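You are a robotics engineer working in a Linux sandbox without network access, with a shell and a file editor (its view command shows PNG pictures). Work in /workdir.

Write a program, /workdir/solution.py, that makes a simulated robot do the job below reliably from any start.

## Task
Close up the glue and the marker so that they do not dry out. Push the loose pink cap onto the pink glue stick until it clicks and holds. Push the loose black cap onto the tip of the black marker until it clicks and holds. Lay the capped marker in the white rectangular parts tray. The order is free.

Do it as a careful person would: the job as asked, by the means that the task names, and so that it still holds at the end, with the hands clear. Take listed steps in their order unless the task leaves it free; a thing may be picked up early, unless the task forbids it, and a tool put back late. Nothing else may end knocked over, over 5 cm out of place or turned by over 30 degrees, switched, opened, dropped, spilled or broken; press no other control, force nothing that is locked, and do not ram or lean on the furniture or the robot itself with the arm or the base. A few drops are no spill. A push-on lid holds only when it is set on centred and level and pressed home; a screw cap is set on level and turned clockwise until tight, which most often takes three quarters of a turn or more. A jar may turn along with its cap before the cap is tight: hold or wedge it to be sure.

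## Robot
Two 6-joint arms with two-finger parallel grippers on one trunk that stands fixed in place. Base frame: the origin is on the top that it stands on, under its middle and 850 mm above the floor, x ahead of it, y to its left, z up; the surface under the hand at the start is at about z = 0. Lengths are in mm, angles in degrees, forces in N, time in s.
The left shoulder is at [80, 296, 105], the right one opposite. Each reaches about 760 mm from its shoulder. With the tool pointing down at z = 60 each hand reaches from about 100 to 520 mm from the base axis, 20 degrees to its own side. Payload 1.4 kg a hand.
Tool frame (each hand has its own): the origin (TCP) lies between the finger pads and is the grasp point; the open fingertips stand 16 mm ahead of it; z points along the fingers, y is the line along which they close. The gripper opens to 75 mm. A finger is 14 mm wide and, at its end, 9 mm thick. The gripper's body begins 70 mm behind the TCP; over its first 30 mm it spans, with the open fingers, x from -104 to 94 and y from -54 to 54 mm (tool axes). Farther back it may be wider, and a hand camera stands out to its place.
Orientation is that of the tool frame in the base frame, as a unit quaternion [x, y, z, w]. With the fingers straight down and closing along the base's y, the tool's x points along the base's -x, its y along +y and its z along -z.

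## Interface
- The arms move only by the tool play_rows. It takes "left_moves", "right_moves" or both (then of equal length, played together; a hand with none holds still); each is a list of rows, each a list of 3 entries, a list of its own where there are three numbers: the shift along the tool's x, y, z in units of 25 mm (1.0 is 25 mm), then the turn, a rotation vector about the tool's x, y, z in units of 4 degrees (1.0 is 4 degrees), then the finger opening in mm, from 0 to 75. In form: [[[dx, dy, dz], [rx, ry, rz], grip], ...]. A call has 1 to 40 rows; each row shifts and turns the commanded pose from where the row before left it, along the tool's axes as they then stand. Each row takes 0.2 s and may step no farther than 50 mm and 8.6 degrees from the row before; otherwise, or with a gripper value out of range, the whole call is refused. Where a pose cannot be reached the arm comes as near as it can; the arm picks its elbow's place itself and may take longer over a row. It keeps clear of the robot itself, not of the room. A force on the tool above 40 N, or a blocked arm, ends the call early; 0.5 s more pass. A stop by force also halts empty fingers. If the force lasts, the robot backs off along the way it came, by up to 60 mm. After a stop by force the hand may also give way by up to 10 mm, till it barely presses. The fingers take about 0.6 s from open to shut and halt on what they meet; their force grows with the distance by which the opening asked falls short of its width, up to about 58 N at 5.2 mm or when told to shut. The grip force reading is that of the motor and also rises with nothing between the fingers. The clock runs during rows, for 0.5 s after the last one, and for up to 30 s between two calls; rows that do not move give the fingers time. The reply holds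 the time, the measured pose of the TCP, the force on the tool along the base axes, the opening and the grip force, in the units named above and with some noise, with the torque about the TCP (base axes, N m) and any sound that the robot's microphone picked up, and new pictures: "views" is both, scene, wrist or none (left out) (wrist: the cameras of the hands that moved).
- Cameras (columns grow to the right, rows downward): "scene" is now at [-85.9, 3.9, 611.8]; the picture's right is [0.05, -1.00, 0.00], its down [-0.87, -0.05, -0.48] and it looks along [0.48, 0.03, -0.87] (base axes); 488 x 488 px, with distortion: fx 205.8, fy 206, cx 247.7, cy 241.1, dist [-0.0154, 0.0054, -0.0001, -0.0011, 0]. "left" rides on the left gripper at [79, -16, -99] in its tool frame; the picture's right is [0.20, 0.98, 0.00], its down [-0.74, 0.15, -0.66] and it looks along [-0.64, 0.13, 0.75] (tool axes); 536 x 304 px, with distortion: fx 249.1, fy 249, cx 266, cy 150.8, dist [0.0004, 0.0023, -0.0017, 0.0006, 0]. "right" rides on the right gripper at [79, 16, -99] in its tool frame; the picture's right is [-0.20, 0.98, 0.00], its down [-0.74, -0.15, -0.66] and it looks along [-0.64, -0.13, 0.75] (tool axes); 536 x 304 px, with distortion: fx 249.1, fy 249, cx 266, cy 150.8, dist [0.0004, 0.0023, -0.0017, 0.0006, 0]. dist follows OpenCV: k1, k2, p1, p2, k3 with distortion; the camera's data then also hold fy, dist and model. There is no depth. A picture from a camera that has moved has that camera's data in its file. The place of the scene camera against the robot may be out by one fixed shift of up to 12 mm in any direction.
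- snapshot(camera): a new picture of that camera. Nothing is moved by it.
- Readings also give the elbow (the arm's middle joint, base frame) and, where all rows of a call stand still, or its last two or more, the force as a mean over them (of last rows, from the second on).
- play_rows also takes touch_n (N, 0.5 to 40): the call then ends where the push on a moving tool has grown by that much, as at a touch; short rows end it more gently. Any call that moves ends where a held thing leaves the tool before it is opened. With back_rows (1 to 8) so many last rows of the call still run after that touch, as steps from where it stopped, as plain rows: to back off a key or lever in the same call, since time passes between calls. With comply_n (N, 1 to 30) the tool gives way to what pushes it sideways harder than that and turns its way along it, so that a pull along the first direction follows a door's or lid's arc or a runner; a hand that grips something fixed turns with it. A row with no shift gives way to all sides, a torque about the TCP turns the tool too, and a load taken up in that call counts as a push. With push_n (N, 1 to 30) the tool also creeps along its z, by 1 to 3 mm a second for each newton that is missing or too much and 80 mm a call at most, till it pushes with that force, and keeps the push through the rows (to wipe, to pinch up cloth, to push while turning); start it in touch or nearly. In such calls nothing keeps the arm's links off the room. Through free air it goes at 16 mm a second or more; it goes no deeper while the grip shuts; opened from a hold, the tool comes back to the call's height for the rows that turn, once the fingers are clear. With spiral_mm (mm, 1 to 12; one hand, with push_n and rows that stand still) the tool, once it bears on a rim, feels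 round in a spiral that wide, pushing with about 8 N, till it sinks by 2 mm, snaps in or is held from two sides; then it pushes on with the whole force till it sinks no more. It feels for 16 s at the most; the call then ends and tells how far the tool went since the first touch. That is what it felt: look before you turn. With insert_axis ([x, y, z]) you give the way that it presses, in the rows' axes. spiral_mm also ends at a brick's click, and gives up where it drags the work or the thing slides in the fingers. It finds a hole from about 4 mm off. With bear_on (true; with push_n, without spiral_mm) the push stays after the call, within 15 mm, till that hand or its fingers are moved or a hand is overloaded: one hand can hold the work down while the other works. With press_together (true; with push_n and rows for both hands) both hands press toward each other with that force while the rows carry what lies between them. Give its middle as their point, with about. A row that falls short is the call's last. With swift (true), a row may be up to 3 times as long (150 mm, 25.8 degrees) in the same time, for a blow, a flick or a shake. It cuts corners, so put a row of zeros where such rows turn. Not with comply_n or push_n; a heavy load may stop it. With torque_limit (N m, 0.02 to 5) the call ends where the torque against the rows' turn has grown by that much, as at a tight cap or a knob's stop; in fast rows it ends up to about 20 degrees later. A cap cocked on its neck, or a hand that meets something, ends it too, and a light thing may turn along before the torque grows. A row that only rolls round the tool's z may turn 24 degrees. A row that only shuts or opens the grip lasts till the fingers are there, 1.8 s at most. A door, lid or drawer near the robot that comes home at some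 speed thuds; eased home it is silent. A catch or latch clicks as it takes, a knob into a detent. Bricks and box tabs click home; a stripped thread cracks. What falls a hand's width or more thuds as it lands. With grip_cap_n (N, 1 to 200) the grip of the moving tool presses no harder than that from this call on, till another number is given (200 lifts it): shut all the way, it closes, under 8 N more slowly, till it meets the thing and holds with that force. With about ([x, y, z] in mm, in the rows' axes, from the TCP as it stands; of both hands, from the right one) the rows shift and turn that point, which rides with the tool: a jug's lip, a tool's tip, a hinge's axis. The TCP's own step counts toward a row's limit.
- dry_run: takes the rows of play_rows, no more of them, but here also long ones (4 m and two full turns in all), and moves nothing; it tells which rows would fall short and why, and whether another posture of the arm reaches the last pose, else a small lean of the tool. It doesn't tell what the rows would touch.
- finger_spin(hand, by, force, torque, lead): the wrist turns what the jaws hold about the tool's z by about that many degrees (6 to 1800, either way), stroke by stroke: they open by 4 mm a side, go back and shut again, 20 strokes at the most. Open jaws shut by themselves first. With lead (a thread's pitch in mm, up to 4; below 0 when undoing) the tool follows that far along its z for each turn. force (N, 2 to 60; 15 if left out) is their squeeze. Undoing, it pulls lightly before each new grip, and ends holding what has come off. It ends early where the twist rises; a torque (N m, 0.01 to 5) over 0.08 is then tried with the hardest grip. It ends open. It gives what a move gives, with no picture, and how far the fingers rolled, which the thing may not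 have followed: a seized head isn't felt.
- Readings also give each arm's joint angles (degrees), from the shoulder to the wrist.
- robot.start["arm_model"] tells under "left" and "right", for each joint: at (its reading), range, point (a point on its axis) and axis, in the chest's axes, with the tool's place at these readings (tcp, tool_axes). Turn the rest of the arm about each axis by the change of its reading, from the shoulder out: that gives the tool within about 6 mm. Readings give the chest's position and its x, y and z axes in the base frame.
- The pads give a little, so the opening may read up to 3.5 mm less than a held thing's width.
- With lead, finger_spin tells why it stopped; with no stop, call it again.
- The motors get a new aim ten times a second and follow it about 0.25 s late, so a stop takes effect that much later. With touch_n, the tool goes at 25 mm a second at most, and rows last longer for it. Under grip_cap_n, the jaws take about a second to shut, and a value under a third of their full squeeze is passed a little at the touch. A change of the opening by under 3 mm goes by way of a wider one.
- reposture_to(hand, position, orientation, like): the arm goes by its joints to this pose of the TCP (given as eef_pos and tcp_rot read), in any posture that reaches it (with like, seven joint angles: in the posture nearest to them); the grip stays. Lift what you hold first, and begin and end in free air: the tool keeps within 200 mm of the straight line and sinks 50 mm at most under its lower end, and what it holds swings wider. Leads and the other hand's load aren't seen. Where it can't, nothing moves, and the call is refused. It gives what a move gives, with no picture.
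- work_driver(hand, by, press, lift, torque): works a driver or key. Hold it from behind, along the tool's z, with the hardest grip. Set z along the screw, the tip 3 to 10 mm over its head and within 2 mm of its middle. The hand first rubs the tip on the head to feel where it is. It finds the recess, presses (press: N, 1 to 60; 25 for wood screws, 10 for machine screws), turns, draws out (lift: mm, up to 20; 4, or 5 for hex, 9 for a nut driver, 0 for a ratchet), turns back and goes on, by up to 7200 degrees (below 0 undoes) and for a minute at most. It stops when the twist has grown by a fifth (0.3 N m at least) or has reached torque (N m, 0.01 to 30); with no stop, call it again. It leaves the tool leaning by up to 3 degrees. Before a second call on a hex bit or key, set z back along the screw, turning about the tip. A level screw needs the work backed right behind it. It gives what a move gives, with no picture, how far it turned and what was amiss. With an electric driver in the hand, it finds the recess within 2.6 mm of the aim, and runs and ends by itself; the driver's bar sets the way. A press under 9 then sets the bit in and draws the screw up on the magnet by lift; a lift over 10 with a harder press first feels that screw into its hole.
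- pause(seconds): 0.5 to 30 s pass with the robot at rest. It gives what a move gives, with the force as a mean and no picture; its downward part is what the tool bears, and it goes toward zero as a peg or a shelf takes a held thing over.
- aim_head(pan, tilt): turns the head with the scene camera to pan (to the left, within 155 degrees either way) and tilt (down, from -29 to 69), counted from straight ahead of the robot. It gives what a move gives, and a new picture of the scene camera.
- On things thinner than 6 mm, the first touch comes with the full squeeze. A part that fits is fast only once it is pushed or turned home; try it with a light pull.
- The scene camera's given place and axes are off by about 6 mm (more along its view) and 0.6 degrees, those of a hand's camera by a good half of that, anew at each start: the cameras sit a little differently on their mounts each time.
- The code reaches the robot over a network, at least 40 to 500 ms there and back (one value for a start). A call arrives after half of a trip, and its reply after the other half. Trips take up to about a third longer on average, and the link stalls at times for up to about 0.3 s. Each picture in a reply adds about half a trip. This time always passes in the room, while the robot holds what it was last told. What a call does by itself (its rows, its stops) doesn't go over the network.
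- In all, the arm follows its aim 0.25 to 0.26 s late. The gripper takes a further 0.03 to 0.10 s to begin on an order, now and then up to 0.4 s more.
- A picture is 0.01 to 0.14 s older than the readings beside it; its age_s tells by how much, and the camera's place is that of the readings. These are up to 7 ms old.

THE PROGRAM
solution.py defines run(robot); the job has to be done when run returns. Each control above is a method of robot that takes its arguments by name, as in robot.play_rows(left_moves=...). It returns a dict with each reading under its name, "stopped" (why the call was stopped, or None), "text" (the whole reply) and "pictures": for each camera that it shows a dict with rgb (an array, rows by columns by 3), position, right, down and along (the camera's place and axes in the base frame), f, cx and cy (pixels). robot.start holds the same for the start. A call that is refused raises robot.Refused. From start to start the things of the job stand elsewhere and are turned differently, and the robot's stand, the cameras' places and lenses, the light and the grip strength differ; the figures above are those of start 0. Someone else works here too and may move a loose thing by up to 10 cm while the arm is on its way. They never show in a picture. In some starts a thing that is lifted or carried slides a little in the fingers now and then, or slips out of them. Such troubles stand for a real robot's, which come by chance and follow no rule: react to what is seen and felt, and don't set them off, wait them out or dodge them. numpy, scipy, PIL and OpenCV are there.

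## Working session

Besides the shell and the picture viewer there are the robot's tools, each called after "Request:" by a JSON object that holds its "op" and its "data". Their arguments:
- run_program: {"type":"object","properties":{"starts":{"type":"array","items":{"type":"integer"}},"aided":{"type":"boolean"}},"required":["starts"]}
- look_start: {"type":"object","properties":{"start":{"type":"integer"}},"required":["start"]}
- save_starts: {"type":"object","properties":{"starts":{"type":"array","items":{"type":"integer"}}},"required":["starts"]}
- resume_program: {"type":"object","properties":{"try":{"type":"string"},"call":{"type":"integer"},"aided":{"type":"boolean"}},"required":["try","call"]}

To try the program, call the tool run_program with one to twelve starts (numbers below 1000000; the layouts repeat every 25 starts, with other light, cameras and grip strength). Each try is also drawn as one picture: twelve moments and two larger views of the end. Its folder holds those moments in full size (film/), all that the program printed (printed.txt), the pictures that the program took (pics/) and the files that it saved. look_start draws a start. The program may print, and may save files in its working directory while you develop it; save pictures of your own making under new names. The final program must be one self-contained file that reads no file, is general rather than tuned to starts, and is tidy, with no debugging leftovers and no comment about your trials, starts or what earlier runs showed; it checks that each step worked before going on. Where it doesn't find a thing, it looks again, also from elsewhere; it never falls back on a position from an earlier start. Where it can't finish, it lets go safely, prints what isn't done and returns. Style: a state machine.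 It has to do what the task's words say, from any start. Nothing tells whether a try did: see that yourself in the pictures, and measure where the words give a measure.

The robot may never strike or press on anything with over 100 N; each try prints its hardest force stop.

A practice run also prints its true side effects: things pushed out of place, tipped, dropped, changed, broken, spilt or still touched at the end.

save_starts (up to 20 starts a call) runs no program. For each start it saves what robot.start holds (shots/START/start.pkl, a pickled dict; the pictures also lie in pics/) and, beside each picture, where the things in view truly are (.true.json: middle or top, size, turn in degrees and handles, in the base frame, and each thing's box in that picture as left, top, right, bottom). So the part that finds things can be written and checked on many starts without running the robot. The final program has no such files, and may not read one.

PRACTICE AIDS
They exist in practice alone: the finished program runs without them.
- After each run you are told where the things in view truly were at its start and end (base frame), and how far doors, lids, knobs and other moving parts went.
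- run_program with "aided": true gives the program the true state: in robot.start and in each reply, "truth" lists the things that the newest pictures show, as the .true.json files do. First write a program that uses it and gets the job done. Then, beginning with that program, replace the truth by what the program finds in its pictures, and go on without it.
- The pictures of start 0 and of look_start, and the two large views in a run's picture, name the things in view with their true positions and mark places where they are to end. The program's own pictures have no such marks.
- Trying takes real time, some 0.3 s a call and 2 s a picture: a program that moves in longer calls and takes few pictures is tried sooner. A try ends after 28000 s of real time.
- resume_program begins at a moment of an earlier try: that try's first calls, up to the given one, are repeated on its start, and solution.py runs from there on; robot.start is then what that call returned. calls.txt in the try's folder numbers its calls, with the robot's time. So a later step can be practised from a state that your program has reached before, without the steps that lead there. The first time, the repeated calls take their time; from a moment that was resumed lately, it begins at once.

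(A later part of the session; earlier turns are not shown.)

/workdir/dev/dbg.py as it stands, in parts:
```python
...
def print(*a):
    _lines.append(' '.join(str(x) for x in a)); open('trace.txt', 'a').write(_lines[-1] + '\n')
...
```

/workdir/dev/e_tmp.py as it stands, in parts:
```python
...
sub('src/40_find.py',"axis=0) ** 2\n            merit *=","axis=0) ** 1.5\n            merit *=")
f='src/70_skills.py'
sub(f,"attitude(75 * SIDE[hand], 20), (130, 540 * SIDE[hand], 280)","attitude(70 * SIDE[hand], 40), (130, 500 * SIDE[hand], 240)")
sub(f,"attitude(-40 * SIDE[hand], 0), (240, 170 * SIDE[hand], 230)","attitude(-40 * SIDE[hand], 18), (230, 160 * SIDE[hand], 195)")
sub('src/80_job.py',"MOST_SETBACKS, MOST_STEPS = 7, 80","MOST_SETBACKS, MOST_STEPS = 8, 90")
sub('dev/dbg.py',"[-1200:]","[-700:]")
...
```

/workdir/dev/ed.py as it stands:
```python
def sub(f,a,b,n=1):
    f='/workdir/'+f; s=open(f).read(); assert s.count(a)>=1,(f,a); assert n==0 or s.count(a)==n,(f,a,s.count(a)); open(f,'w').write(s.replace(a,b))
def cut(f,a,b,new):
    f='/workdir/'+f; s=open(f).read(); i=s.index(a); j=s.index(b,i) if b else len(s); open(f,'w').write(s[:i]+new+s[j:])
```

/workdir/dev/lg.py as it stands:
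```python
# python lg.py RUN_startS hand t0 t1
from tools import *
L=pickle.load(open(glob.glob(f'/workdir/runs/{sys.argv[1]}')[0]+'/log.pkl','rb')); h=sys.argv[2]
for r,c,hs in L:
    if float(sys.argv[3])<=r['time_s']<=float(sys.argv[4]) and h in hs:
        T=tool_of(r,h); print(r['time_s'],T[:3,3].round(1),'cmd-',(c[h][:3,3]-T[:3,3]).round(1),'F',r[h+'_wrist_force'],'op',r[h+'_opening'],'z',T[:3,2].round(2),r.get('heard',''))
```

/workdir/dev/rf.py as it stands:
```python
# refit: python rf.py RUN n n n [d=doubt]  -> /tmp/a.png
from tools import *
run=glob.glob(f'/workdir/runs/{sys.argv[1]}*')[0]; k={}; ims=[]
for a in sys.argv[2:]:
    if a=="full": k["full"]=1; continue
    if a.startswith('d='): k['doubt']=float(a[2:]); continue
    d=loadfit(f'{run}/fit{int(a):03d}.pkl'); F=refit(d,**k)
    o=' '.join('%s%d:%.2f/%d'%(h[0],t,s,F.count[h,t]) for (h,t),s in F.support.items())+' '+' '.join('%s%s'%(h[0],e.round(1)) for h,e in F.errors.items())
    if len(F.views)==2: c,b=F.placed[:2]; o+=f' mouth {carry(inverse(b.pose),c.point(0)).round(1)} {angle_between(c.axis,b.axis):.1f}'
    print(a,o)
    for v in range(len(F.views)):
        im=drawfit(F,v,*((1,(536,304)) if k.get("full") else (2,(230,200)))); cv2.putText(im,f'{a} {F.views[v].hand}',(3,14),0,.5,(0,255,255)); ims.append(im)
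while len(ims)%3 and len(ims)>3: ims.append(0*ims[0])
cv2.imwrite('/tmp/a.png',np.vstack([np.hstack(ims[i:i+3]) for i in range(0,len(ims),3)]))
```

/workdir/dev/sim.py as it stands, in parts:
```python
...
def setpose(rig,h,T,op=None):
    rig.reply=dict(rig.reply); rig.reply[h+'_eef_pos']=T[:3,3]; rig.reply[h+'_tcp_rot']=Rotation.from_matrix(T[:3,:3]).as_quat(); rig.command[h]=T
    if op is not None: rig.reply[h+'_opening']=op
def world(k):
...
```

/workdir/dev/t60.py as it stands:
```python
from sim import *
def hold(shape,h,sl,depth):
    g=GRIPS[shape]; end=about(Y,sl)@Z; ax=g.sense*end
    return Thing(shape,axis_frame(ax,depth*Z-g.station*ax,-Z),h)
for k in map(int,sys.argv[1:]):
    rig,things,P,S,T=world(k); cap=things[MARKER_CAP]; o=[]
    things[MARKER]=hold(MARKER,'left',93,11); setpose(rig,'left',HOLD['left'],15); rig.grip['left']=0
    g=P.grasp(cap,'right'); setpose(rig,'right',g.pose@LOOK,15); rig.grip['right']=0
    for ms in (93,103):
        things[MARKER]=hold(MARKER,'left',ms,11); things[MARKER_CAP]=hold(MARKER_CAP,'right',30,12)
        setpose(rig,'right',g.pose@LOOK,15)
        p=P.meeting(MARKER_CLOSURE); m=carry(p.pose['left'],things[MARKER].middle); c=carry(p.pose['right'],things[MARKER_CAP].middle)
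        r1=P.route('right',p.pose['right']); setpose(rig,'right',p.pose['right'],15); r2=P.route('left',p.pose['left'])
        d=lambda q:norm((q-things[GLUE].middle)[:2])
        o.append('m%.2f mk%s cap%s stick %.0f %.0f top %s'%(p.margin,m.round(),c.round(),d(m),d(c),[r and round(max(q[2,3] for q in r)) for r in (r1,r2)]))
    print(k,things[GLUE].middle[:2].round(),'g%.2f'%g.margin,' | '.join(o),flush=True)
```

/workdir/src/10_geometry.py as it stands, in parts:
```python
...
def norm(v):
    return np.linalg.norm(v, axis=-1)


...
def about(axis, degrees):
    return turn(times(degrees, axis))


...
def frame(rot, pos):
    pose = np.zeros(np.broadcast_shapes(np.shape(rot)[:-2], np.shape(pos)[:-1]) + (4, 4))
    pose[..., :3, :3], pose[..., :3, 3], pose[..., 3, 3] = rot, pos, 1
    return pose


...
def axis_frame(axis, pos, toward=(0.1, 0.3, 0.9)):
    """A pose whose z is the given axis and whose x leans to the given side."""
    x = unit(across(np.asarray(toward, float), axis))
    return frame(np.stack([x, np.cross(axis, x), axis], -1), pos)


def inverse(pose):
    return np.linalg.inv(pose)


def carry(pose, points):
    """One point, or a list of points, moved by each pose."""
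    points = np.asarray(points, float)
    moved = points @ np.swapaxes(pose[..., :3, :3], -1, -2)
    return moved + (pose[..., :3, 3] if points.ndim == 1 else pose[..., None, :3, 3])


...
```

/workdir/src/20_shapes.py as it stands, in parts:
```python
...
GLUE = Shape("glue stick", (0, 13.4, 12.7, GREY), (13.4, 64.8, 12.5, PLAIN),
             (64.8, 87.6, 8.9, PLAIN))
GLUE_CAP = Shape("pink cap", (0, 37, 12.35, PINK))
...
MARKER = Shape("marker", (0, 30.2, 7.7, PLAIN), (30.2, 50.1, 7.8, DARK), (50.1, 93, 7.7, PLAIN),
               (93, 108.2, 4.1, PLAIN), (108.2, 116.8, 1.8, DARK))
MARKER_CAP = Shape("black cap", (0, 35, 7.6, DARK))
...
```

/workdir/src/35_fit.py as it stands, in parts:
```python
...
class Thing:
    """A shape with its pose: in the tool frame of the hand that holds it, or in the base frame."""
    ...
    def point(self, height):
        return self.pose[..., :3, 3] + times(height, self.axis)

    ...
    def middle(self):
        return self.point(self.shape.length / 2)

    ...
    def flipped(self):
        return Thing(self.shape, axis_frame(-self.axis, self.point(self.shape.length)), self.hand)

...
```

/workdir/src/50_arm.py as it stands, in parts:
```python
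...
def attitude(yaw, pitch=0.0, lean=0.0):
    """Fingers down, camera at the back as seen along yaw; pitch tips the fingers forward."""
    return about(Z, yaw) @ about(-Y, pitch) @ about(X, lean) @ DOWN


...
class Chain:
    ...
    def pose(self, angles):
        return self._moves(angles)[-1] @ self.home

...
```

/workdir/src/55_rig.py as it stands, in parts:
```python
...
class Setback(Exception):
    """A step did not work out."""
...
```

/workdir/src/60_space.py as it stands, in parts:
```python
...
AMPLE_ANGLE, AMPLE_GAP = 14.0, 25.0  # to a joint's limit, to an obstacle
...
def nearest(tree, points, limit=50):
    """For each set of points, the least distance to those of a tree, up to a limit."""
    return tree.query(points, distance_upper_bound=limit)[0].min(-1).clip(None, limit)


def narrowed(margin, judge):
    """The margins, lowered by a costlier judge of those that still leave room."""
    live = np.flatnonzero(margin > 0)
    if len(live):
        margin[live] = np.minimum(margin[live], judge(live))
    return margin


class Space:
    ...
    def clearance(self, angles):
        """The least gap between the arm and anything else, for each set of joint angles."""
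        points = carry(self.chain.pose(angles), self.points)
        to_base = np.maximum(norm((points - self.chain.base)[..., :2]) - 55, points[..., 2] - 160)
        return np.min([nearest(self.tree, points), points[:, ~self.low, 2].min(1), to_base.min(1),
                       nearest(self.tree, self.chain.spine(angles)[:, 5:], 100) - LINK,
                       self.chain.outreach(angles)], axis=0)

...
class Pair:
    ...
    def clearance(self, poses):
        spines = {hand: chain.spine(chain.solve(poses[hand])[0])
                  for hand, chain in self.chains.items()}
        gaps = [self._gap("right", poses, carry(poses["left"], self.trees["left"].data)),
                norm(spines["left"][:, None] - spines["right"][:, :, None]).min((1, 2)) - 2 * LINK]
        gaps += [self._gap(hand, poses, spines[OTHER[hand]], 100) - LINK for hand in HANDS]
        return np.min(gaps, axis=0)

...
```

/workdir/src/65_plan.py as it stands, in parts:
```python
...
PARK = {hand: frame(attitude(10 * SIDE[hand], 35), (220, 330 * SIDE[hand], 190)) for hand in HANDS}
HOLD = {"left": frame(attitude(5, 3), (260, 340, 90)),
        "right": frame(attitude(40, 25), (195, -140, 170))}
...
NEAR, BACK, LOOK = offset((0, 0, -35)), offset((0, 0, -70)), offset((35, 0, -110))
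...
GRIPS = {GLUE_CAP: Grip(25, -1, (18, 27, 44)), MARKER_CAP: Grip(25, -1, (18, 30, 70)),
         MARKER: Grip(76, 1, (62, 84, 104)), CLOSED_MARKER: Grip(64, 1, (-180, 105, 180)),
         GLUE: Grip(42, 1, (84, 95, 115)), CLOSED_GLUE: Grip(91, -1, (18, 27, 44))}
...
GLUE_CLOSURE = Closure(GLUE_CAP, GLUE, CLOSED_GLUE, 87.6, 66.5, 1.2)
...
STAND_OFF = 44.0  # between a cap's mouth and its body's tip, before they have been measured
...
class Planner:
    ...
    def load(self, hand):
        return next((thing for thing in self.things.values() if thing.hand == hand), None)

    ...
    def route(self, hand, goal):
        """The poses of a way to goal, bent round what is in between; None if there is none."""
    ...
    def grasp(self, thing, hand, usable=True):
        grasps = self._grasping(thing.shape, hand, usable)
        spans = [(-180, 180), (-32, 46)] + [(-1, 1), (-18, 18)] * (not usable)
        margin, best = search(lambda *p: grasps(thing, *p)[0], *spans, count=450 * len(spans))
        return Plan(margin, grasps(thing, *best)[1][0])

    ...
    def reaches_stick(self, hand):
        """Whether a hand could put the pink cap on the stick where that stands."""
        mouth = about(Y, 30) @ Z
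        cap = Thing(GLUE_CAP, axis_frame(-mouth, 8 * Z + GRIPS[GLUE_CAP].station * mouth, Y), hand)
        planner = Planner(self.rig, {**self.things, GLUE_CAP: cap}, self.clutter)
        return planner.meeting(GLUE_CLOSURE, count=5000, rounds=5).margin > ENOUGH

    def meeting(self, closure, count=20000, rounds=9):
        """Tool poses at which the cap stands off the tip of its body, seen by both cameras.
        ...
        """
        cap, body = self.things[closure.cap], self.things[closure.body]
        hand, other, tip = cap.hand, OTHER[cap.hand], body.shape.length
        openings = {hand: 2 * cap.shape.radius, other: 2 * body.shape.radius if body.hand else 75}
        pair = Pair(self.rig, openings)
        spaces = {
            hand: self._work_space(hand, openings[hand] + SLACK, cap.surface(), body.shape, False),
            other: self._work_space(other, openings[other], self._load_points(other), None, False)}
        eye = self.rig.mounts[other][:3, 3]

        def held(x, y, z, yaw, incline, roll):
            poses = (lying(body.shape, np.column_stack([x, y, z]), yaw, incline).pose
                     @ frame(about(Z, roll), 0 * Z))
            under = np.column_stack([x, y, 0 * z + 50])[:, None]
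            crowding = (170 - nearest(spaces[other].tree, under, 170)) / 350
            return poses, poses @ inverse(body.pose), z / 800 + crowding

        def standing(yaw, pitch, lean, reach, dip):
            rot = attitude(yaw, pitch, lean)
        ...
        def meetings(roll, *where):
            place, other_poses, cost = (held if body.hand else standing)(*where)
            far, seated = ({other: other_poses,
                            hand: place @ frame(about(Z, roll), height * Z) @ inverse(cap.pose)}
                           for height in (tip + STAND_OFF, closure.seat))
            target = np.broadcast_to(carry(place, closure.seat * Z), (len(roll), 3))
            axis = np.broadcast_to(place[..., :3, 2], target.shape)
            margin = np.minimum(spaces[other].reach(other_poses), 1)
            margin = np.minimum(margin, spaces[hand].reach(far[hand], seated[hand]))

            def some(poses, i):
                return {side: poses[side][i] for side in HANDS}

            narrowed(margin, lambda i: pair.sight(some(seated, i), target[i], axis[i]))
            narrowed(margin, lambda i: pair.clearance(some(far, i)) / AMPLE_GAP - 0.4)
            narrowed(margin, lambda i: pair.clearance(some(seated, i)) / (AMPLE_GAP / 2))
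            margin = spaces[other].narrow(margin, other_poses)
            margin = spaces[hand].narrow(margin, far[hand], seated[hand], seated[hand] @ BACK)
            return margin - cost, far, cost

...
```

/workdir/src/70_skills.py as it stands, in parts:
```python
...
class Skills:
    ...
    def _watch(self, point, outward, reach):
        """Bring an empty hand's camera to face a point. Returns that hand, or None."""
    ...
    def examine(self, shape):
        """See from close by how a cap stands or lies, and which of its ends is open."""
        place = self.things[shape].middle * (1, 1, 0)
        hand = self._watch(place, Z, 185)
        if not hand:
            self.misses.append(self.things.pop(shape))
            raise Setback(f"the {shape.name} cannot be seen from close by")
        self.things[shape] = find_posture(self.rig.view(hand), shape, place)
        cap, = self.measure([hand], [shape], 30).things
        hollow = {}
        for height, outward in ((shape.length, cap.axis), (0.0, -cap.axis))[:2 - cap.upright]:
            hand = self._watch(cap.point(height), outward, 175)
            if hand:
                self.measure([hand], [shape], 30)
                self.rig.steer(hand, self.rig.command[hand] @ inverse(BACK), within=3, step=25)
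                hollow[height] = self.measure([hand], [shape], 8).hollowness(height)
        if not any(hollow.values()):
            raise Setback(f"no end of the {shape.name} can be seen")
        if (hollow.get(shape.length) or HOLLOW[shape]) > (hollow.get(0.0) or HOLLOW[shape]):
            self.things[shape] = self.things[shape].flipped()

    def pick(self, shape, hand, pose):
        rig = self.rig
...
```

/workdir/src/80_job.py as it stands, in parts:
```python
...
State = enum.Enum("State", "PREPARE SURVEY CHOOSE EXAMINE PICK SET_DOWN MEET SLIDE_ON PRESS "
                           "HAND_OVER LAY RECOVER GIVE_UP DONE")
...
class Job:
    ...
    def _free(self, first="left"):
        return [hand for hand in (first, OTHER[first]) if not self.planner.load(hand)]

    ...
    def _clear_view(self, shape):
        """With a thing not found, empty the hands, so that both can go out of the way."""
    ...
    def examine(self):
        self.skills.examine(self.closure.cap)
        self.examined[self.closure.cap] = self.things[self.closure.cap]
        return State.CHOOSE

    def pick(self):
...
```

```bash
cd /workdir/dev; cat > /tmp/a.py <<'E'
import glob,pickle,re
for d in sorted(glob.glob('/workdir/runs/*_start*')):
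    s=int(d.split('start')[1]); 
    if s%25 in (8,9,16) and int(d.split('/')[-1][:3])>=20:
        try: L=pickle.load(open(d+'/log.pkl','rb'))
        except Exception as e: continue
        m=min((r['right_joint angles'][3],r['time_s']) for r,c,hs in L)
        print(d[-12:],m,[l.strip()[:40] for l in open(d+'/trace.txt') if 'black cap r' in l][:2])
E
python /tmp/a.py; python tr.py 030 52 | cut -c1-330 | head -24
```

```text
s/023_start9 (47.6, 137.7) []
/024_start16 (39.6, 59.0) []
s/024_start9 (46.1, 66.0) []
/027_start33 (36.0, 88.0) ['plan 0.94 black cap r s38', 'plan 0.96 black cap r s35']
/027_start34 (49.4, 56.8) ['plan 0.83 black cap r s38', 'plan 0.96 black cap r s35']
/028_start41 (46.8, 50.2) ['plan 0.82 black cap r s39', 'plan 0.97 black cap r s34']
/029_start66 (53.3, 49.8) ['plan 0.92 black cap r s38', 'plan 0.95 black cap r s37']
/030_start58 (53.4, 66.5) ['plan 0.86 black cap r s38', 'plan 0.74 black cap r s45']
/030_start59 (19.4, 60.4) ['plan 0.87 black cap r s36', 'plan 0.63 black cap r s46']
 | events [n]
PREPARE <s pc0.98(266,-146) bc0.94(319,185) mk0.82(284,121 ax-0.0,1.0) gs0.72(285,33)> | plan 0.61 mk l s103 | plan 1.0 bc r s29
PICK #3 | plan 1.0 bc r s30
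PICK #8
MEET | plan 0.4 [([242.,213.,92.]),([198.,132.,156.])] [26,104] | forced put [430. 288. 30.] | !! mk is not in the left hand RECOVER <s mk0.57(443,284 ax-1.0,-0.1)> <s> | plan 0.02 mk l s103 | anyhow 0.3 mk l s120
PICK | !! mk is not in the left hand #13 RECOVER <s> <s> | plan -0.14 mk l s87 | anyhow -0.01 mk l s131
SET_DOWN | plan 1.0 [241. 182. 31.] tilt 1.0 s26 RECOVER <s bc0.96(257,159)>
EXAMINE | hollow 23 35 0.88 #23 | plan -0.14 mk l s87 | plan 1.0 bc r s29 | plan -7.41 mk r s103 | plan 1.0 bc l s30 | anyhow -0.0 mk l s132 | anyhow -2.04 mk r s-122
PICK #28 | plan -0.14 mk l s87 | anyhow -0.0 mk l s132
SET_DOWN | plan 1.0 [150. 91. 33.] tilt 2.0 s25 RECOVER <s bc0.90(168,62)>
EXAMINE | hollow 38 35 0.93 #38 | plan -0.14 mk l s87 | plan 1.0 bc r s30 | plan -7.41 mk r s103 | plan 1.0 bc l s29 | anyhow -0.01 mk l s132 | anyhow -2.04 mk r s-122
PICK #43 | plan -0.14 mk l s87 | anyhow -0.01 mk l s132
SET_DOWN | plan 1.0 [244. 186. 33.] tilt 0.0 s32 RECOVER <s bc0.88(258,163)>
EXAMINE | hollow 53 35 0.95 #53 | plan -0.14 mk l s87 | plan 1.0 bc r s30 | plan -7.41 mk r s103 | plan 1.0 bc l s29 | anyhow -0.01 mk l s132 | anyhow -2.04 mk r s-122
PICK #58 | plan -0.14 mk l s87 | anyhow -0.0 mk l s132
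SET_DOWN | plan 1.0 [258. 190. 31.] tilt 1.0 s30 RECOVER <s>
EXAMINE | hollow 68 35 0.89 #68 | plan -0.14 mk l s87 | plan 1.0 bc r s30 | plan -7.41 mk r s103 | plan 1.0 bc l s30 | anyhow -0.01 mk l s132 | anyhow -2.04 mk r s-122
PICK #76 | plan -0.14 mk l s87 | anyhow -0.01 mk l s132
SET_DOWN | plan 1.0 [233. 183. 30.] tilt 0.0 s29 RECOVER <s bc0.90(249,159)>
EXAMINE | hollow 86 35 0.88 #86 | plan -0.14 mk l s87 | plan 1.0 bc r s30 | plan -7.41 mk r s103 | plan 1.0 bc l s29 | anyhow -0.01 mk l s132 | anyhow -2.04 mk r s-122
PICK #90 | plan -0.14 mk l s87 | anyhow -0.01 mk l s132
SET_DOWN | plan 1.0 [234. 184. 32.] tilt 0.0 s30 RECOVER <s>
EXAMINE | hollow 100 35 0.95 #100 | plan -0.14 mk l s87 | plan 1.0 bc r s30 | plan -7.41 mk r s103 | plan 1.0 bc l s30 | anyhow -0.0 mk l s132 | anyhow -2.04 mk r s-122
PICK #105 | plan -0.14 mk l s87 | anyhow -0.0 mk l s132
```

```bash
cd /workdir/dev; grep -n "" /workdir/runs/030_start52/trace.txt | sed -n 28,62p | cut -c1-200; python lg.py 030_start52 left 85 125
```

```text
28:forced put [430. 288.  30.]
29:MEET: the marker is not in the left hand
30:RECOVER
31:SURVEY
32:  found scene [('tray', 1.14, [486.0, 183.0, 6.0], [0.0, 0.0, 1.0]), ('pink cap', 1.05, [264.0, -147.0, 18.0], [0.0, 0.0, 1.0]), ('glue stick', 0.84, [285.0, 33.0, 44.0], [0.0, 0.0, 1.0]), ('marker
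33:  found scene [('tray', 1.14, [486.0, 183.0, 6.0], [0.0, 0.0, 1.0]), ('pink cap', 1.05, [264.0, -147.0, 18.0], [0.0, 0.0, 1.0]), ('glue stick', 0.84, [285.0, 33.0, 44.0], [0.0, 0.0, 1.0]), ('marker
34:CHOOSE
35:  plan 0.02 marker l s103
36:  anyhow 0.3 marker l s120
37:PICK
38:  fit 9 ['marker'] 30 l0:0.81/164 l[-8.4 -6.4  2.2 -0.6  0.5 -0.4] 4.6s
39:  fit 10 ['marker'] 7 l0:0.82/166 l[-4.  -6.7 -0.2 -0.3  0.2 -0.1] 1.7s
40:  fit 11 ['marker'] 4 l0:0.90/170 l[-1.5 -6.2 -1.  -0.1 -0.5  0.1] 0.5s
41:  fit 12 ['marker'] 4 l0:0.84/163 l[-1.1 -5.  -0.1 -0.1 -0.5  0.1] 0.4s
42:  fit 13 ['marker'] 4 l0:0.86/168 l[-0.6 -4.1 -0.3 -0.1 -0.6  0.1] 0.4s
43:  lower 0.1 11.4
44:  lower 0.9 12.1
45:  lower -0.4 9.1
46:PICK: the marker is not in the left hand
47:RECOVER
48:SURVEY
49:  found scene [('tray', 1.13, [486.0, 183.0, 6.0], [0.0, 0.0, 1.0]), ('pink cap', 1.04, [264.0, -147.0, 18.0], [0.0, 0.0, 1.0]), ('glue stick', 0.83, [285.0, 33.0, 44.0], [0.0, 0.0, 1.0]), ('marker
50:  found scene [('tray', 1.13, [486.0, 183.0, 6.0], [0.0, 0.0, 1.0]), ('pink cap', 1.04, [264.0, -147.0, 18.0], [0.0, 0.0, 1.0]), ('glue stick', 0.83, [285.0, 33.0, 44.0], [0.0, 0.0, 1.0]), ('marker
51:CHOOSE
52:  plan -0.14 marker l s87
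53:  anyhow -0.01 marker l s131
54:SET_DOWN
55:  plan 1.0 [241. 182.  31.] tilt 1.0 s26
56:  lower 1.0 5.0
57:  lower 0.3 7.1
58:  lower 0.0 3.2
59:RECOVER
60:SURVEY
61:  found scene [('tray', 1.13, [486.0, 183.0, 6.0], [0.0, 0.0, 1.0]), ('pink cap', 1.08, [267.0, -148.0, 18.0], [0.0, 0.0, 1.0]), ('black cap', 0.96, [257.0, 159.0, 18.0], [0.0, 0.0, 1.0]), ('glue s
62:CHOOSE
98.6 [419.1 227.6 129.2] cmd- [0.9 1.7 0.8] F [-3.3, 0.9, -2.8] op 14.3 z [ 0.05 -0.   -1.  ] 
101.4 [430.  287.5  29.7] cmd- [0.  1.8 0.3] F [2.7, -1.9, 4.7] op 14.3 z [ 0.05  0.34 -0.94] 
103.2 [429.9 287.1  30. ] cmd- [0.1 2.2 0. ] F [0.0, -0.5, 0.4] op 30.4 z [ 0.05  0.34 -0.94] 
105.6 [420.5 228.2 128.7] cmd- [-0.5  1.1  1.3] F [-3.0, 0.6, -1.7] op 40.3 z [ 0.05  0.01 -1.  ] 
110.9 [220.  330.6 190.3] cmd- [ 0.  -0.6 -0.3] F [-0.6, -1.4, 0.7] op 40.3 z [ 0.56  0.1  -0.82] 
```

```bash
cd /workdir/dev; python lg.py 030_start52 left 125 175; python mont.py 2>&1 | head -3; cat mont.py | head -20; python rf.py 030_start52 full 11 13
```

```text
139.2 [357.9 272.3  99.5] cmd- [-1.5  1.   0.3] F [-2.8, -0.9, -1.1] op 37.2 z [ 0.5   0.08 -0.86] 
143.5 [431.9 289.5  51.4] cmd- [ 1.2  0.6 -0.3] F [-3.5, 0.5, -0.3] op 37.2 z [ 0.49  0.09 -0.86] 
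144.7 [435.3 288.8  49.7] cmd- [0.4 0.5 0.5] F [-3.2, 0.4, -0.6] op 37.2 z [ 0.5   0.08 -0.86] 
147.7 [458.3 290.8  31.7] cmd- [-9.   2.7 -8.4] F [-6.8, -7.8, 10.4] op 37.2 z [ 0.55  0.08 -0.83] 
149.1 [458.8 290.6  29.8] cmd- [-19.7   5.2 -15.2] F [-7.0, -10.6, 17.6] op 37.2 z [ 0.54  0.07 -0.84] 
150.4 [464.2 289.4  33.4] cmd- [-4.7  1.6 -3. ] F [1.2, -3.6, 3.8] op 37.2 z [ 0.53  0.07 -0.84] 
152.8 [459.4 290.3  31.1] cmd- [-17.9   5.4 -10. ] F [3.2, -6.6, 8.5] op 37.2 z [ 0.53  0.07 -0.84] 
154.3 [456.9 291.7  29.5] cmd- [-29.1   7.5 -15. ] F [2.8, -8.3, 13.8] op 37.2 z [ 0.54  0.07 -0.84] 
155.6 [459.7 291.   31.2] cmd- [-7.8  2.2 -4.1] F [-3.8, -3.4, 4.5] op 37.2 z [ 0.5   0.08 -0.86] 
158.2 [460.2 291.5  30.8] cmd- [-22.1   4.7 -11.8] F [3.1, -7.3, 10.1] op 37.2 z [ 0.54  0.07 -0.84] 
159.7 [456.7 292.2  28.7] cmd- [-33.3   6.4 -16.5] F [3.6, -9.4, 14.6] op 37.2 z [ 0.53  0.07 -0.85] 
160.8 [458.7 291.4  31. ] cmd- [-10.2   2.9  -5.7] F [-5.0, -5.4, 6.7] op 37.2 z [ 0.49  0.08 -0.87] 
163.3 [458.7 291.7  30.4] cmd- [-23.4   5.2 -12.8] F [2.2, -7.4, 9.5] op 37.2 z [ 0.54  0.08 -0.84] 
164.8 [455.1 292.4  28.1] cmd- [-33.3   6.7 -16.7] F [-0.1, -8.9, 14.7] op 37.2 z [ 0.53  0.07 -0.85] 
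165.9 [457.6 291.1  30.4] cmd- [-13.2   3.9  -7.4] F [-4.6, -3.5, 7.9] op 37.2 z [ 0.5   0.08 -0.86] 
167.1 [457.7 291.3  30.3] cmd- [-13.3   3.7  -9.3] F [0.1, -4.5, 11.4] op 37.2 z [ 0.5   0.08 -0.86] 
168.2 [458.4 291.4  29.4] cmd- [-14.    3.6 -10.4] F [-1.6, -4.5, 12.1] op 37.2 z [ 0.51  0.08 -0.86] 
169.5 [458.8 291.4  29.8] cmd- [-14.4   3.6  -8.8] F [-2.8, -5.8, 9.1] op 37.2 z [ 0.51  0.08 -0.86] 
170.9 [460.4 291.2  31.4] cmd- [-16.    3.8 -10.4] F [-3.4, -2.9, 12.0] op 0.0 z [ 0.52  0.08 -0.85] 
173.3 [358.6 271.   99.7] cmd- [-2.2  2.3  0.1] F [3.3, 0.6, 0.9] op 39.9 z [ 0.51  0.07 -0.86] 
Traceback (most recent call last):
  File "/workdir/dev/mont.py", line 15, in <module>
    mont(sys.argv[4:], sys.argv[1], int(sys.argv[2]), float(sys.argv[3]))
import sys, cv2, numpy as np, glob
def mont(files, out, cols=3, s=1.0, crop=None):
    ims=[]
    for f in files:
        im=cv2.imread(f) if isinstance(f,str) else f
        if crop: im=im[crop[1]:crop[3],crop[0]:crop[2]]
        im=cv2.resize(im,None,fx=s,fy=s,interpolation=cv2.INTER_CUBIC)
        if isinstance(f,str): cv2.putText(im,f.split('/')[-1][:-4],(3,14),0,0.5,(0,255,255),1)
        ims.append(im)
    H=max(i.shape[0] for i in ims); W=max(i.shape[1] for i in ims)
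    ims=[cv2.copyMakeBorder(i,0,H-i.shape[0],0,W-i.shape[1],cv2.BORDER_CONSTANT) for i in ims]
    while len(ims)%cols: ims.append(np.zeros_like(ims[0]))
    cv2.imwrite(out,np.vstack([np.hstack(ims[i:i+cols]) for i in range(0,len(ims),cols)]))
if __name__=='__main__':
    mont(sys.argv[4:], sys.argv[1], int(sys.argv[2]), float(sys.argv[3]))
11 l0:0.90/170 l[-1.5 -6.2 -1.  -0.1 -0.5  0.1]
13 l0:0.86/168 l[-0.6 -4.1 -0.3 -0.1 -0.6  0.1]
```

View /tmp/a.png

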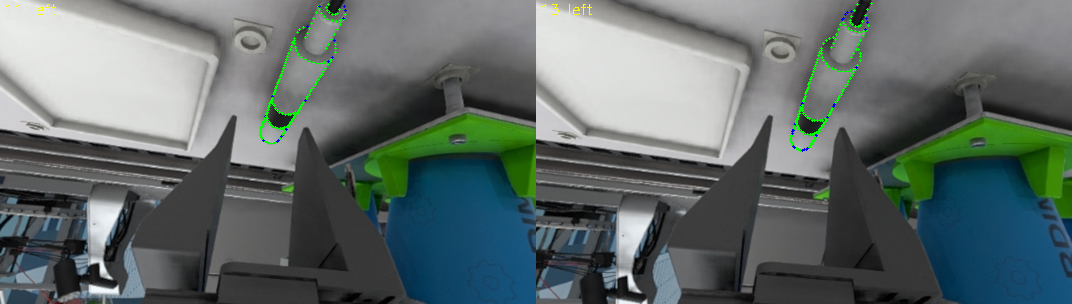

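```bash
cd /workdir/dev; cat > /tmp/e.py <<'E'
from ed import *
sub('src/65_plan.py','frame(attitude(5, 3), (260, 340, 90))','frame(attitude(20, 3), (255, 375, 90))')
E
PYTHONPATH=.:$PYTHONPATH python /tmp/e.py; (python t60.py 0 1 2 3 4 5 6 7 8 9 10 11 12 > /tmp/o1 &  python t60.py 13 14 15 16 17 18 19 20 21 22 23 24 > /tmp/o2; wait); cat /tmp/o1 /tmp/o2 | sed 's/\. / /g; s/\.\]/]/g; s/  */ /g'
```

```text
0 [336 17] g1.00 m1.00 mk[276 220 70] cap[196 161 138] stick 212 201 top [149, 95] | m0.70 mk[278 220 70] cap[337 159 155] stick 211 142 top [168, 115]
1 [197 53] g0.97 m1.00 mk[307 214 107] cap[224 147 161] stick 195 98 top [172, 120] | m0.69 mk[287 220 107] cap[330 155 198] stick 190 168 top [210, 129]
2 [291 39] g1.00 m1.00 mk[265 218 71] cap[271 135 158] stick 181 98 top [170, 128] | m0.69 mk[256 220 70] cap[160 169 121] stick 184 185 top [130, 91]
3 [282 -82] g1.00 m1.00 mk[295 118 70] cap[232 65 157] stick 200 155 top [171, 116] | m0.66 mk[305 102 75] cap[201 77 130] stick 185 178 top [141, 103]
4 [159 36] g1.00 m1.00 mk[321 77 71] cap[258 21 156] stick 167 100 top [169, 97] | m0.65 mk[221 189 81] cap[217 95 155] stick 165 83 top [165, 102]
5 [182 -41] g0.94 m1.00 mk[257 65 88] cap[166 45 163] stick 130 88 top [175, 106] | m0.65 mk[313 -14 94] cap[220 -7 171] stick 133 51 top [185, 112]
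6 [303 -30] g1.00 m1.00 mk[316 214 70] cap[228 138 98] stick 244 184 top [110, 83] | m0.68 mk[328 205 70] cap[223 174 120] stick 236 219 top [129, 112]
7 [201 16] g1.00 m1.00 mk[297 211 70] cap[308 131 159] stick 217 157 top [171, 146] | m0.70 mk[276 192 70] cap[306 122 162] stick 191 149 top [175, 127]
8 [309 33] g0.97 m1.00 mk[259 177 76] cap[286 98 162] stick 153 69 top [175, 129] | m0.64 mk[231 183 72] cap[228 94 151] stick 170 101 top [163, 137]
9 [320 62] g0.97 m1.00 mk[241 220 70] cap[271 139 154] stick 177 92 top [166, 118] | m0.68 mk[285 220 70] cap[210 169 149] stick 162 154 top [162, 91]
10 [ 162 -138] g1.00 m1.00 mk[269 195 83] cap[174 155 145] stick 350 293 top [156, 98] | m0.65 mk[336 210 70] cap[266 149 146] stick 389 305 top [159, 88]
11 [157 -8] g1.00 m1.00 mk[287 133 70] cap[218 84 155] stick 192 110 top [168, 125] | m0.64 mk[308 127 70] cap[285 50 158] stick 203 140 top [170, 119]
12 [ 315 -115] g1.00 m1.00 mk[237 91 70] cap[239 -5 142] stick 221 134 top [156, 124] | m0.69 mk[222 99 70] cap[271 36 160] stick 233 158 top [174, 128]
13 [283 -2] g1.00 m1.00 mk[295 220 70] cap[209 147 109] stick 222 166 top [122, 83] | m0.68 mk[272 205 70] cap[313 135 158] stick 208 140 top [170, 139]
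14 [217 -98] g1.00 m1.00 mk[288 142 70] cap[203 79 126] stick 250 178 top [143, 87] | m0.68 mk[286 140 73] cap[312 64 162] stick 248 188 top [176, 121]
15 [ 348 -103] g1.00 m1.00 mk[264 144 70] cap[293 69 159] stick 261 181 top [173, 129] | m0.69 mk[266 83 96] cap[168 64 162] stick 203 245 top [174, 113]
16 [167 -6] g0.97 m1.00 mk[257 168 70] cap[271 93 162] stick 196 143 top [176, 127] | m0.68 mk[255 188 78] cap[189 142 167] stick 213 150 top [182, 116]
17 [345 61] g1.00 m1.00 mk[226 174 70] cap[227 90 156] stick 164 122 top [168, 136] | m0.70 mk[225 180 70] cap[292 125 153] stick 169 83 top [165, 147]
18 [202 -58] g1.00 m1.00 mk[304 125 70] cap[327 36 147] stick 210 156 top [159, 116] | m0.67 mk[288 201 70] cap[194 158 131] stick 273 217 top [143, 108]
19 [ 309 -183] g1.00 m1.00 mk[250 220 70] cap[281 139 153] stick 407 324 top [165, 113] | m0.68 mk[250 220 83] cap[165 145 120] stick 407 358 top [128, 96]
20 [ 279 -244] g1.00 m1.00 mk[230 98 70] cap[151 79 158] stick 346 347 top [171, 103] | m0.67 mk[283 96 70] cap[205 88 161] stick 340 341 top [176, 116]
21 [238 4] g1.00 m1.00 mk[330 103 79] cap[315 20 164] stick 135 79 top [176, 120] | m0.68 mk[222 171 71] cap[272 101 154] stick 168 103 top [165, 134]
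22 [ 188 -102] g1.00 m1.00 mk[257 80 70] cap[231 7 162] stick 194 117 top [175, 111] | m0.71 mk[252 92 70] cap[286 22 162] stick 204 159 top [175, 135]
23 [ 340 -129] g1.00 m1.00 mk[304 133 70] cap[216 75 127] stick 264 239 top [138, 90] | m0.64 mk[250 46 90] cap[175 3 173] stick 197 212 top [187, 110]
24 [187 53] g1.00 m1.00 mk[346 64 95] cap[241 66 153] stick 159 56 top [165, 120] | m0.69 mk[346 64 70] cap[256 56 149] stick 159 69 top [162, 111]
```

```bash
cd /workdir/dev; cat > /tmp/e.py <<'E'
from ed import *
sub('src/65_plan.py','''            under = np.column_stack([x, y, 0 * z + 50])[:, None]
            crowding = (170 - nearest(spaces[other].tree, under, 170)) / 350
            return poses, poses @ inverse(body.pose), z / 800 + crowding
''','''            under = carry(poses, [tip / 2 * Z, (tip + STAND_OFF) * Z]) * (1, 1, 0) + 50 * Z
            crowding = (170 - nearest(spaces[other].tree, under[:, :, None], 170).mean(1)) / 350
            return poses, poses @ inverse(body.pose), z / 800 + crowding
''')
sub('src/70_skills.py','''        """See from close by how a cap stands or lies, and which of its ends is open."""
        place = self.things[shape].middle * (1, 1, 0)
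        hand = self._watch(place, Z, 185)
        if not hand:
            self.misses.append(self.things.pop(shape))
            raise Setback(f"the {shape.name} cannot be seen from close by")
''','''        """See from close by how a cap stands or lies, and which of its ends is open.

        Returns False if no empty hand gets near it.
        """
        place = self.things[shape].middle * (1, 1, 0)
        hand = self._watch(place, Z, 185)
        if not hand:
            return False
''')
sub('src/70_skills.py','''            self.things[shape] = self.things[shape].flipped()
''','''            self.things[shape] = self.things[shape].flipped()
        return True
''')
sub('src/80_job.py','''        self.skills.examine(self.closure.cap)
        self.examined[self.closure.cap] = self.things[self.closure.cap]
        return State.CHOOSE
''','''        cap = self.closure.cap
        if self.skills.examine(cap):
            self.examined[cap] = self.things[cap]
            return State.CHOOSE
        if len(self._free()) < 2:
            return self._clear_view(cap)
        self.skills.misses.append(self.things.pop(cap))
        raise Setback(f"the {cap.name} cannot be seen from close by")
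''')
E
PYTHONPATH=.:$PYTHONPATH python /tmp/e.py; (python t60.py 0 1 2 4 6 8 9  > /tmp/o1 &  python t60.py 13 16 17 19 21 24 > /tmp/o2; wait); cat /tmp/o1 /tmp/o2 | sed 's/\. / /g; s/\.\]/]/g; s/  */ /g'; python tr.py 030 55 | cut -c1-330; python tr.py 030 60 | cut -c1-330
```

```text
0 [336 17] g1.00 m1.00 mk[274 220 71] cap[213 130 121] stick 212 167 top [130, 85] | m0.70 mk[248 219 70] cap[258 142 161] stick 220 147 top [173, 132]
1 [197 53] g0.97 m1.00 mk[292 220 70] cap[322 148 161] stick 192 157 top [174, 129] | m0.69 mk[309 187 76] cap[355 105 150] stick 174 166 top [160, 97]
2 [291 39] g1.00 m1.00 mk[253 220 89] cap[191 142 155] stick 185 143 top [167, 105] | m0.69 mk[253 220 71] cap[195 147 147] stick 185 145 top [160, 112]
4 [159 36] g1.00 m1.00 mk[343 75 70] cap[280 8 147] stick 188 124 top [159, 93] | m0.68 mk[276 132 71] cap[326 63 154] stick 151 169 top [166, 136]
6 [303 -30] g1.00 m1.00 mk[325 210 104] cap[239 145 155] stick 241 186 top [164, 117] | m0.67 mk[321 212 75] cap[259 147 154] stick 243 183 top [166, 112]
8 [309 33] g0.97 m1.00 mk[221 168 70] cap[176 105 162] stick 161 151 top [176, 97] | m0.68 mk[264 206 73] cap[320 153 165] stick 179 120 top [178, 114]
9 [320 62] g0.97 m1.00 mk[289 220 70] cap[207 176 147] stick 161 160 top [159, 92] | m0.68 mk[302 216 89] cap[203 186 149] stick 155 171 top [162, 100]
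13 [283 -2] g1.00 m1.00 mk[308 212 70] cap[225 161 140] stick 216 173 top [152, 182] | m0.68 mk[274 220 71] cap[338 165 156] stick 222 176 top [167, 138]
16 [167 -6] g0.97 m1.00 mk[292 220 70] cap[232 149 146] stick 258 168 top [159, 94] | m0.68 mk[274 146 89] cap[195 144 179] stick 186 152 top [194, 109]
17 [345 61] g1.00 m1.00 mk[223 207 70] cap[205 127 158] stick 190 155 top [170, 128] | m0.67 mk[235 172 79] cap[185 107 167] stick 156 166 top [181, 120]
19 [ 309 -183] g1.00 m1.00 mk[278 212 74] cap[207 146 145] stick 396 344 top [157, 114] | m0.68 mk[256 -27 104] cap[150 -51 154] stick 165 207 top [166, 114]
21 [238 4] g1.00 m1.00 mk[272 137 70] cap[173 137 137] stick 138 148 top [149, 113] | m0.66 mk[248 169 73] cap[178 135 165] stick 166 144 top [179, 122]
24 [187 53] g1.00 m1.00 mk[329 37 82] cap[278 -20 174] stick 143 117 top [187, 116] | m0.69 mk[388 66 90] cap[313 45 182] stick 201 127 top [198, 112]
 | events [t]
PREPARE <s pc0.97(288,-196) bc0.96(338,138) mk0.81(305,73 ax-0.0,1.0) gs0.80(196,-45)> | forced topple RECOVER <s gs0.76(199,0)> | plan 0.93 mk l s94 | plan 0.75 bc r s36
PICK | !! mk is not where it was expected #6 RECOVER <s mk0.77(284,123 ax0.4,0.9)> | plan 0.4 mk l s79 | plan 0.75 bc r s36
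PICK #10 | plan 1.0 bc r s29
PICK #15
MEET | plan 1.0 [([252.,219.,88.]),([271.,129.,165.])] [31,80] #19 SLIDE_ON #35 PRESS | ! 216.2 [snap] #37
LAY | plan 0.93 [447. 113. 26.] | spare 7.6 #43 | plan 1.0 pc r s26
PICK #48
MEET | plan 1.0 [([123.,90.,133.]),([196.,-2.,163.])] [29] #49 SLIDE_ON | !! the hands are in each others way #57 RECOVER <s CM0.94(450,106 ax0.4,0.9)>
MEET | plan 0.99 [([ 59.,40.,111.]),([199.,-3.,164.])] [29] #59 SLIDE_ON | !! the hands are in each others way #64 RECOVER <s>
MEET | plan 0.88 [([184.,122.,147.]),([195.,-0.,164.])] [30]
SET_DOWN | plan 1.0 [243. 181. 33.] tilt 2.0 s29 RECOVER <s pc1.11(260,184)>
EXAMINE | hollow 74 37 0.93 #74 | plan 1.0 pc r s27
PICK #79
MEET | plan 0.88 [([204.,136.,121.]),([195.,0.,164.])] [29] #82 SLIDE_ON #87 PRESS | ! 634.5 [snap] #88 RECOVER <s CG1.01(203,1)> | end DONE t653
 | events [c]
PREPARE <s pc0.98(279,-148) bc0.87(333,183) gs0.77(168,-144) mk0.72(298,120 ax0.0,1.0)> | plan 0.93 mk l s94 | plan 1.0 bc r s30
PICK | !! mk is not where it was expected #6 RECOVER <s mk0.72(324,58 ax0.3,1.0)> | plan 0.86 mk l s99 | plan 1.0 bc r s29
PICK #11 | plan 1.0 bc r s30
PICK #16
MEET | plan 0.67 [([306.,111.,88.]),([200.,87.,120.])] [30,103] #18 SLIDE_ON #43 PRESS | ! 263.6 [snap] #44
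LAY | plan 0.88 [566. 83. 29.] | forced drop [432. 76. 106.] | ! 284.4 [thud] | !! CM is not in the left hand RECOVER <s CM0.75(429,104 ax-0.8,-0.6)> | plan 0.93 CM l s108
PICK #48
LAY | plan 0.82 [574. 99. 34.] | spare 7.7 #51 | plan 0.97 pc r s23
PICK | ! 378.2 row 8 (right hand): the held thing left the tool; the commanded pose is  | !! a move ended early (row 8 (right hand): the held thing left the tool; the com #55 RECOVER | !! pc is not in the right hand RECOVER <s pc0.95(235,-197) CM0.57(585,89 ax-1.0,0.2)> <s> <s> <s> <l> <r>
EXAMINE | hollow 65 37 0.81 | hollow 67 0.0 1.24 #67 | plan -0.01 pc r s58 | plan 0.05 pc l s-44 | anyhow 0.13 pc l s-80 | anyhow 0.6 pc r s-95
PICK #71
SET_DOWN | plan 0.67 [270. 61. 25.] tilt 113.0 s-99 RECOVER <s pc0.69(293,49)> <s> <s> <s> <l> <r>
EXAMINE | hollow 81 37 1.2 | hollow 83 0.0 0.86 #83 | plan 0.68 pc r s-49
PICK #87
SET_DOWN | plan 0.99 [260. 51. 32.] tilt 20.0 s-54 RECOVER <s pc0.95(272,30)> <s> <s> <s> <l> <r>
EXAMINE | hollow 97 37 0.91 #97 | plan 1.0 pc r s27
PICK #102
MEET | plan 1.0 [([114.,-53.,143.]),([ 165.,-146.,166.])] [29] #103 SLIDE_ON | !! the hands are in each others way RECOVER <s> <s> <s> <s> <l> <r>
MEET | plan 0.64 [([ 77.,-115.,87.]),([ 168.,-148.,166.])] [29] | !! the left hand has no free way RECOVER <s> <s> <s> <s> <l> <r>
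MEET | plan 0.6 [([202.,-14.,123.]),([ 165.,-146.,166.])] [29]
SET_DOWN | plan 1.0 [286. 34. 34.] tilt 0.0 s29 RECOVER <s pc1.04(301,18)> <s> <s> <s> <l> <r>
EXAMINE | hollow 113 37 0.89 #113 | plan 1.0 pc r s26
PICK #118
MEET | plan 0.59 [([175.,-9.,121.]),([ 164.,-147.,164.])] [29] #119 SLIDE_ON #125 PRESS | ! 1330.1 [snap] #126 RECOVER <s CG1.01(167,-146)> <s> <s> <s> <l> <r> | end DONE t1396
```

```bash
cd /workdir/dev; cat > /tmp/e.py <<'E'
from ed import *
sub('src/65_plan.py','''            narrowed(margin, lambda i: pair.clearance(some(seated, i)) / (AMPLE_GAP / 2))
''','''            narrowed(margin, lambda i: pair.clearance(some(seated, i)) / least_gap)
''')
sub('src/65_plan.py','''        eye = self.rig.mounts[other][:3, 3]

        def held(''','''        eye, least_gap = self.rig.mounts[other][:3, 3], AMPLE_GAP * (0.5 if body.hand else 1.3)

        def held(''')
E
PYTHONPATH=.:$PYTHONPATH python /tmp/e.py; cat > t64.py <<'E'
from sim import *
def hold(shape,h,sl,depth):
    g=GRIPS[shape]; end=about(Y,sl)@Z; ax=g.sense*end
    return Thing(shape,axis_frame(ax,depth*Z-g.station*ax,-Z),h)
for k in map(int,sys.argv[1:]):
    rig,things,P,S,T=world(k); o=[]
    del things[MARKER], things[MARKER_CAP]
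    rs=P.reaches_stick('right')
    g=P.grasp(things[GLUE_CAP],'right'); setpose(rig,'right',g.pose@LOOK,25); rig.grip['right']=0; setpose(rig,'left',PARK['left'],75)
    things[GLUE_CAP]=hold(GLUE_CAP,'right',29,12)
    p=P.meeting(GLUE_CLOSURE); eye=carry(p.pose['left'],rig.mounts['left'][:3,3])
    r1=P.route('right',p.pose['right']); setpose(rig,'right',p.pose['right'],25); r2=P.route('left',p.pose['left'])
    print(k,things[GLUE].middle[:2].round(),rs,'m%.2f'%p.margin,p.pose['left'][:3,3].round(),'eye %.0f'%norm(eye-things[GLUE].point(87)),bool(r1),bool(r2),flush=True)
E
(python t64.py 0 1 2 3 4 5 6 7 8 9 10 11 12 > /tmp/o1 &  python t64.py 13 14 15 16 17 18 19 20 21 22 23 24 > /tmp/o2; wait); cat /tmp/o1 /tmp/o2 | sed 's/\. / /g; s/\.\]/]/g; s/  */ /g'
```

```text
0 [336 17] True m1.00 [255 85 141] eye 241 True True
1 [197 53] True m1.00 [ 97 83 141] eye 240 True True
2 [291 39] True m1.00 [185 53 140] eye 242 True True
3 [282 -82] True m1.00 [212 -5 141] eye 239 True True
4 [159 36] True m1.00 [ 48 80 132] eye 255 True True
5 [182 -41] True m1.00 [ 93 26 143] eye 248 True True
6 [303 -30] True m1.00 [222 34 140] eye 238 True True
7 [201 16] True m1.00 [101 70 136] eye 249 True True
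8 [309 33] True m1.00 [209 66 142] eye 242 True True
9 [320 62] True m1.00 [240 127 141] eye 238 True True
10 [ 162 -138] True m1.00 [136 -7 137] eye 271 True True
11 [157 -8] True m1.00 [ 68 57 142] eye 246 True True
12 [ 315 -115] True m1.00 [243 -39 141] eye 241 True True
13 [283 -2] True m1.00 [187 44 140] eye 243 True True
14 [217 -98] True m1.00 [132 -11 129] eye 255 True True
15 [ 348 -103] True m1.00 [266 -33 138] eye 243 True True
16 [167 -6] True m1.00 [ 85 75 138] eye 251 True True
17 [345 61] True m1.00 [252 115 143] eye 244 True True
18 [202 -58] True m1.00 [113 7 137] eye 245 True True
19 [ 309 -183] True m1.00 [ 221 -119 138] eye 244 True True
20 [ 279 -244] True m1.00 [ 287 -125 145] eye 255 True True
21 [238 4] True m1.00 [142 57 143] eye 246 True True
22 [ 188 -102] True m1.00 [113 -19 140] eye 246 True True
23 [ 340 -129] True m1.00 [245 -68 144] eye 249 True True
24 [187 53] True m1.00 [ 90 89 140] eye 238 True True
```

```bash
cd /workdir/dev; for f in 0.5 1.0; do sed -i "s/(0.5 if body.hand else [0-9.]*)/(0.5 if body.hand else $f)/" ../src/65_plan.py; (python t64.py 0 1 4 5 > /tmp/o1 &  python t64.py 10 14 20 24 > /tmp/o2; wait); cat /tmp/o1 /tmp/o2 | sed 's/\. / /g; s/\.\]/]/g; s/  */ /g'; done; grep -l "each other's way" /workdir/runs/02[6-9]*/trace.txt /workdir/runs/030*/trace.txt
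```

```text
0 [336 17] True m1.00 [281 104 140] eye 238 True True
1 [197 53] True m1.00 [110 119 141] eye 245 True True
4 [159 36] True m1.00 [ 44 91 124] eye 262 True True
5 [182 -41] True m1.00 [114 41 141] eye 243 True True
10 [ 162 -138] True m1.00 [113 -25 146] eye 262 True True
14 [217 -98] True m1.00 [159 -14 140] eye 237 True True
20 [ 279 -244] True m1.00 [ 281 -142 140] eye 238 True True
24 [187 53] True m1.00 [ 66 83 125] eye 258 True True
0 [336 17] True m1.00 [267 93 141] eye 238 True True
1 [197 53] True m1.00 [ 96 111 132] eye 252 True True
4 [159 36] True m1.00 [ 63 95 138] eye 249 True True
5 [182 -41] True m1.00 [ 94 26 144] eye 248 True True
10 [ 162 -138] True m1.00 [112 -23 144] eye 263 True True
14 [217 -98] True m1.00 [131 -28 142] eye 246 True True
20 [ 279 -244] True m1.00 [ 282 -140 140] eye 239 True True
24 [187 53] True m1.00 [ 89 121 130] eye 253 True True
/workdir/runs/028_start46/trace.txt
/workdir/runs/028_start51/trace.txt
/workdir/runs/030_start55/trace.txt
/workdir/runs/030_start60/trace.txt
```

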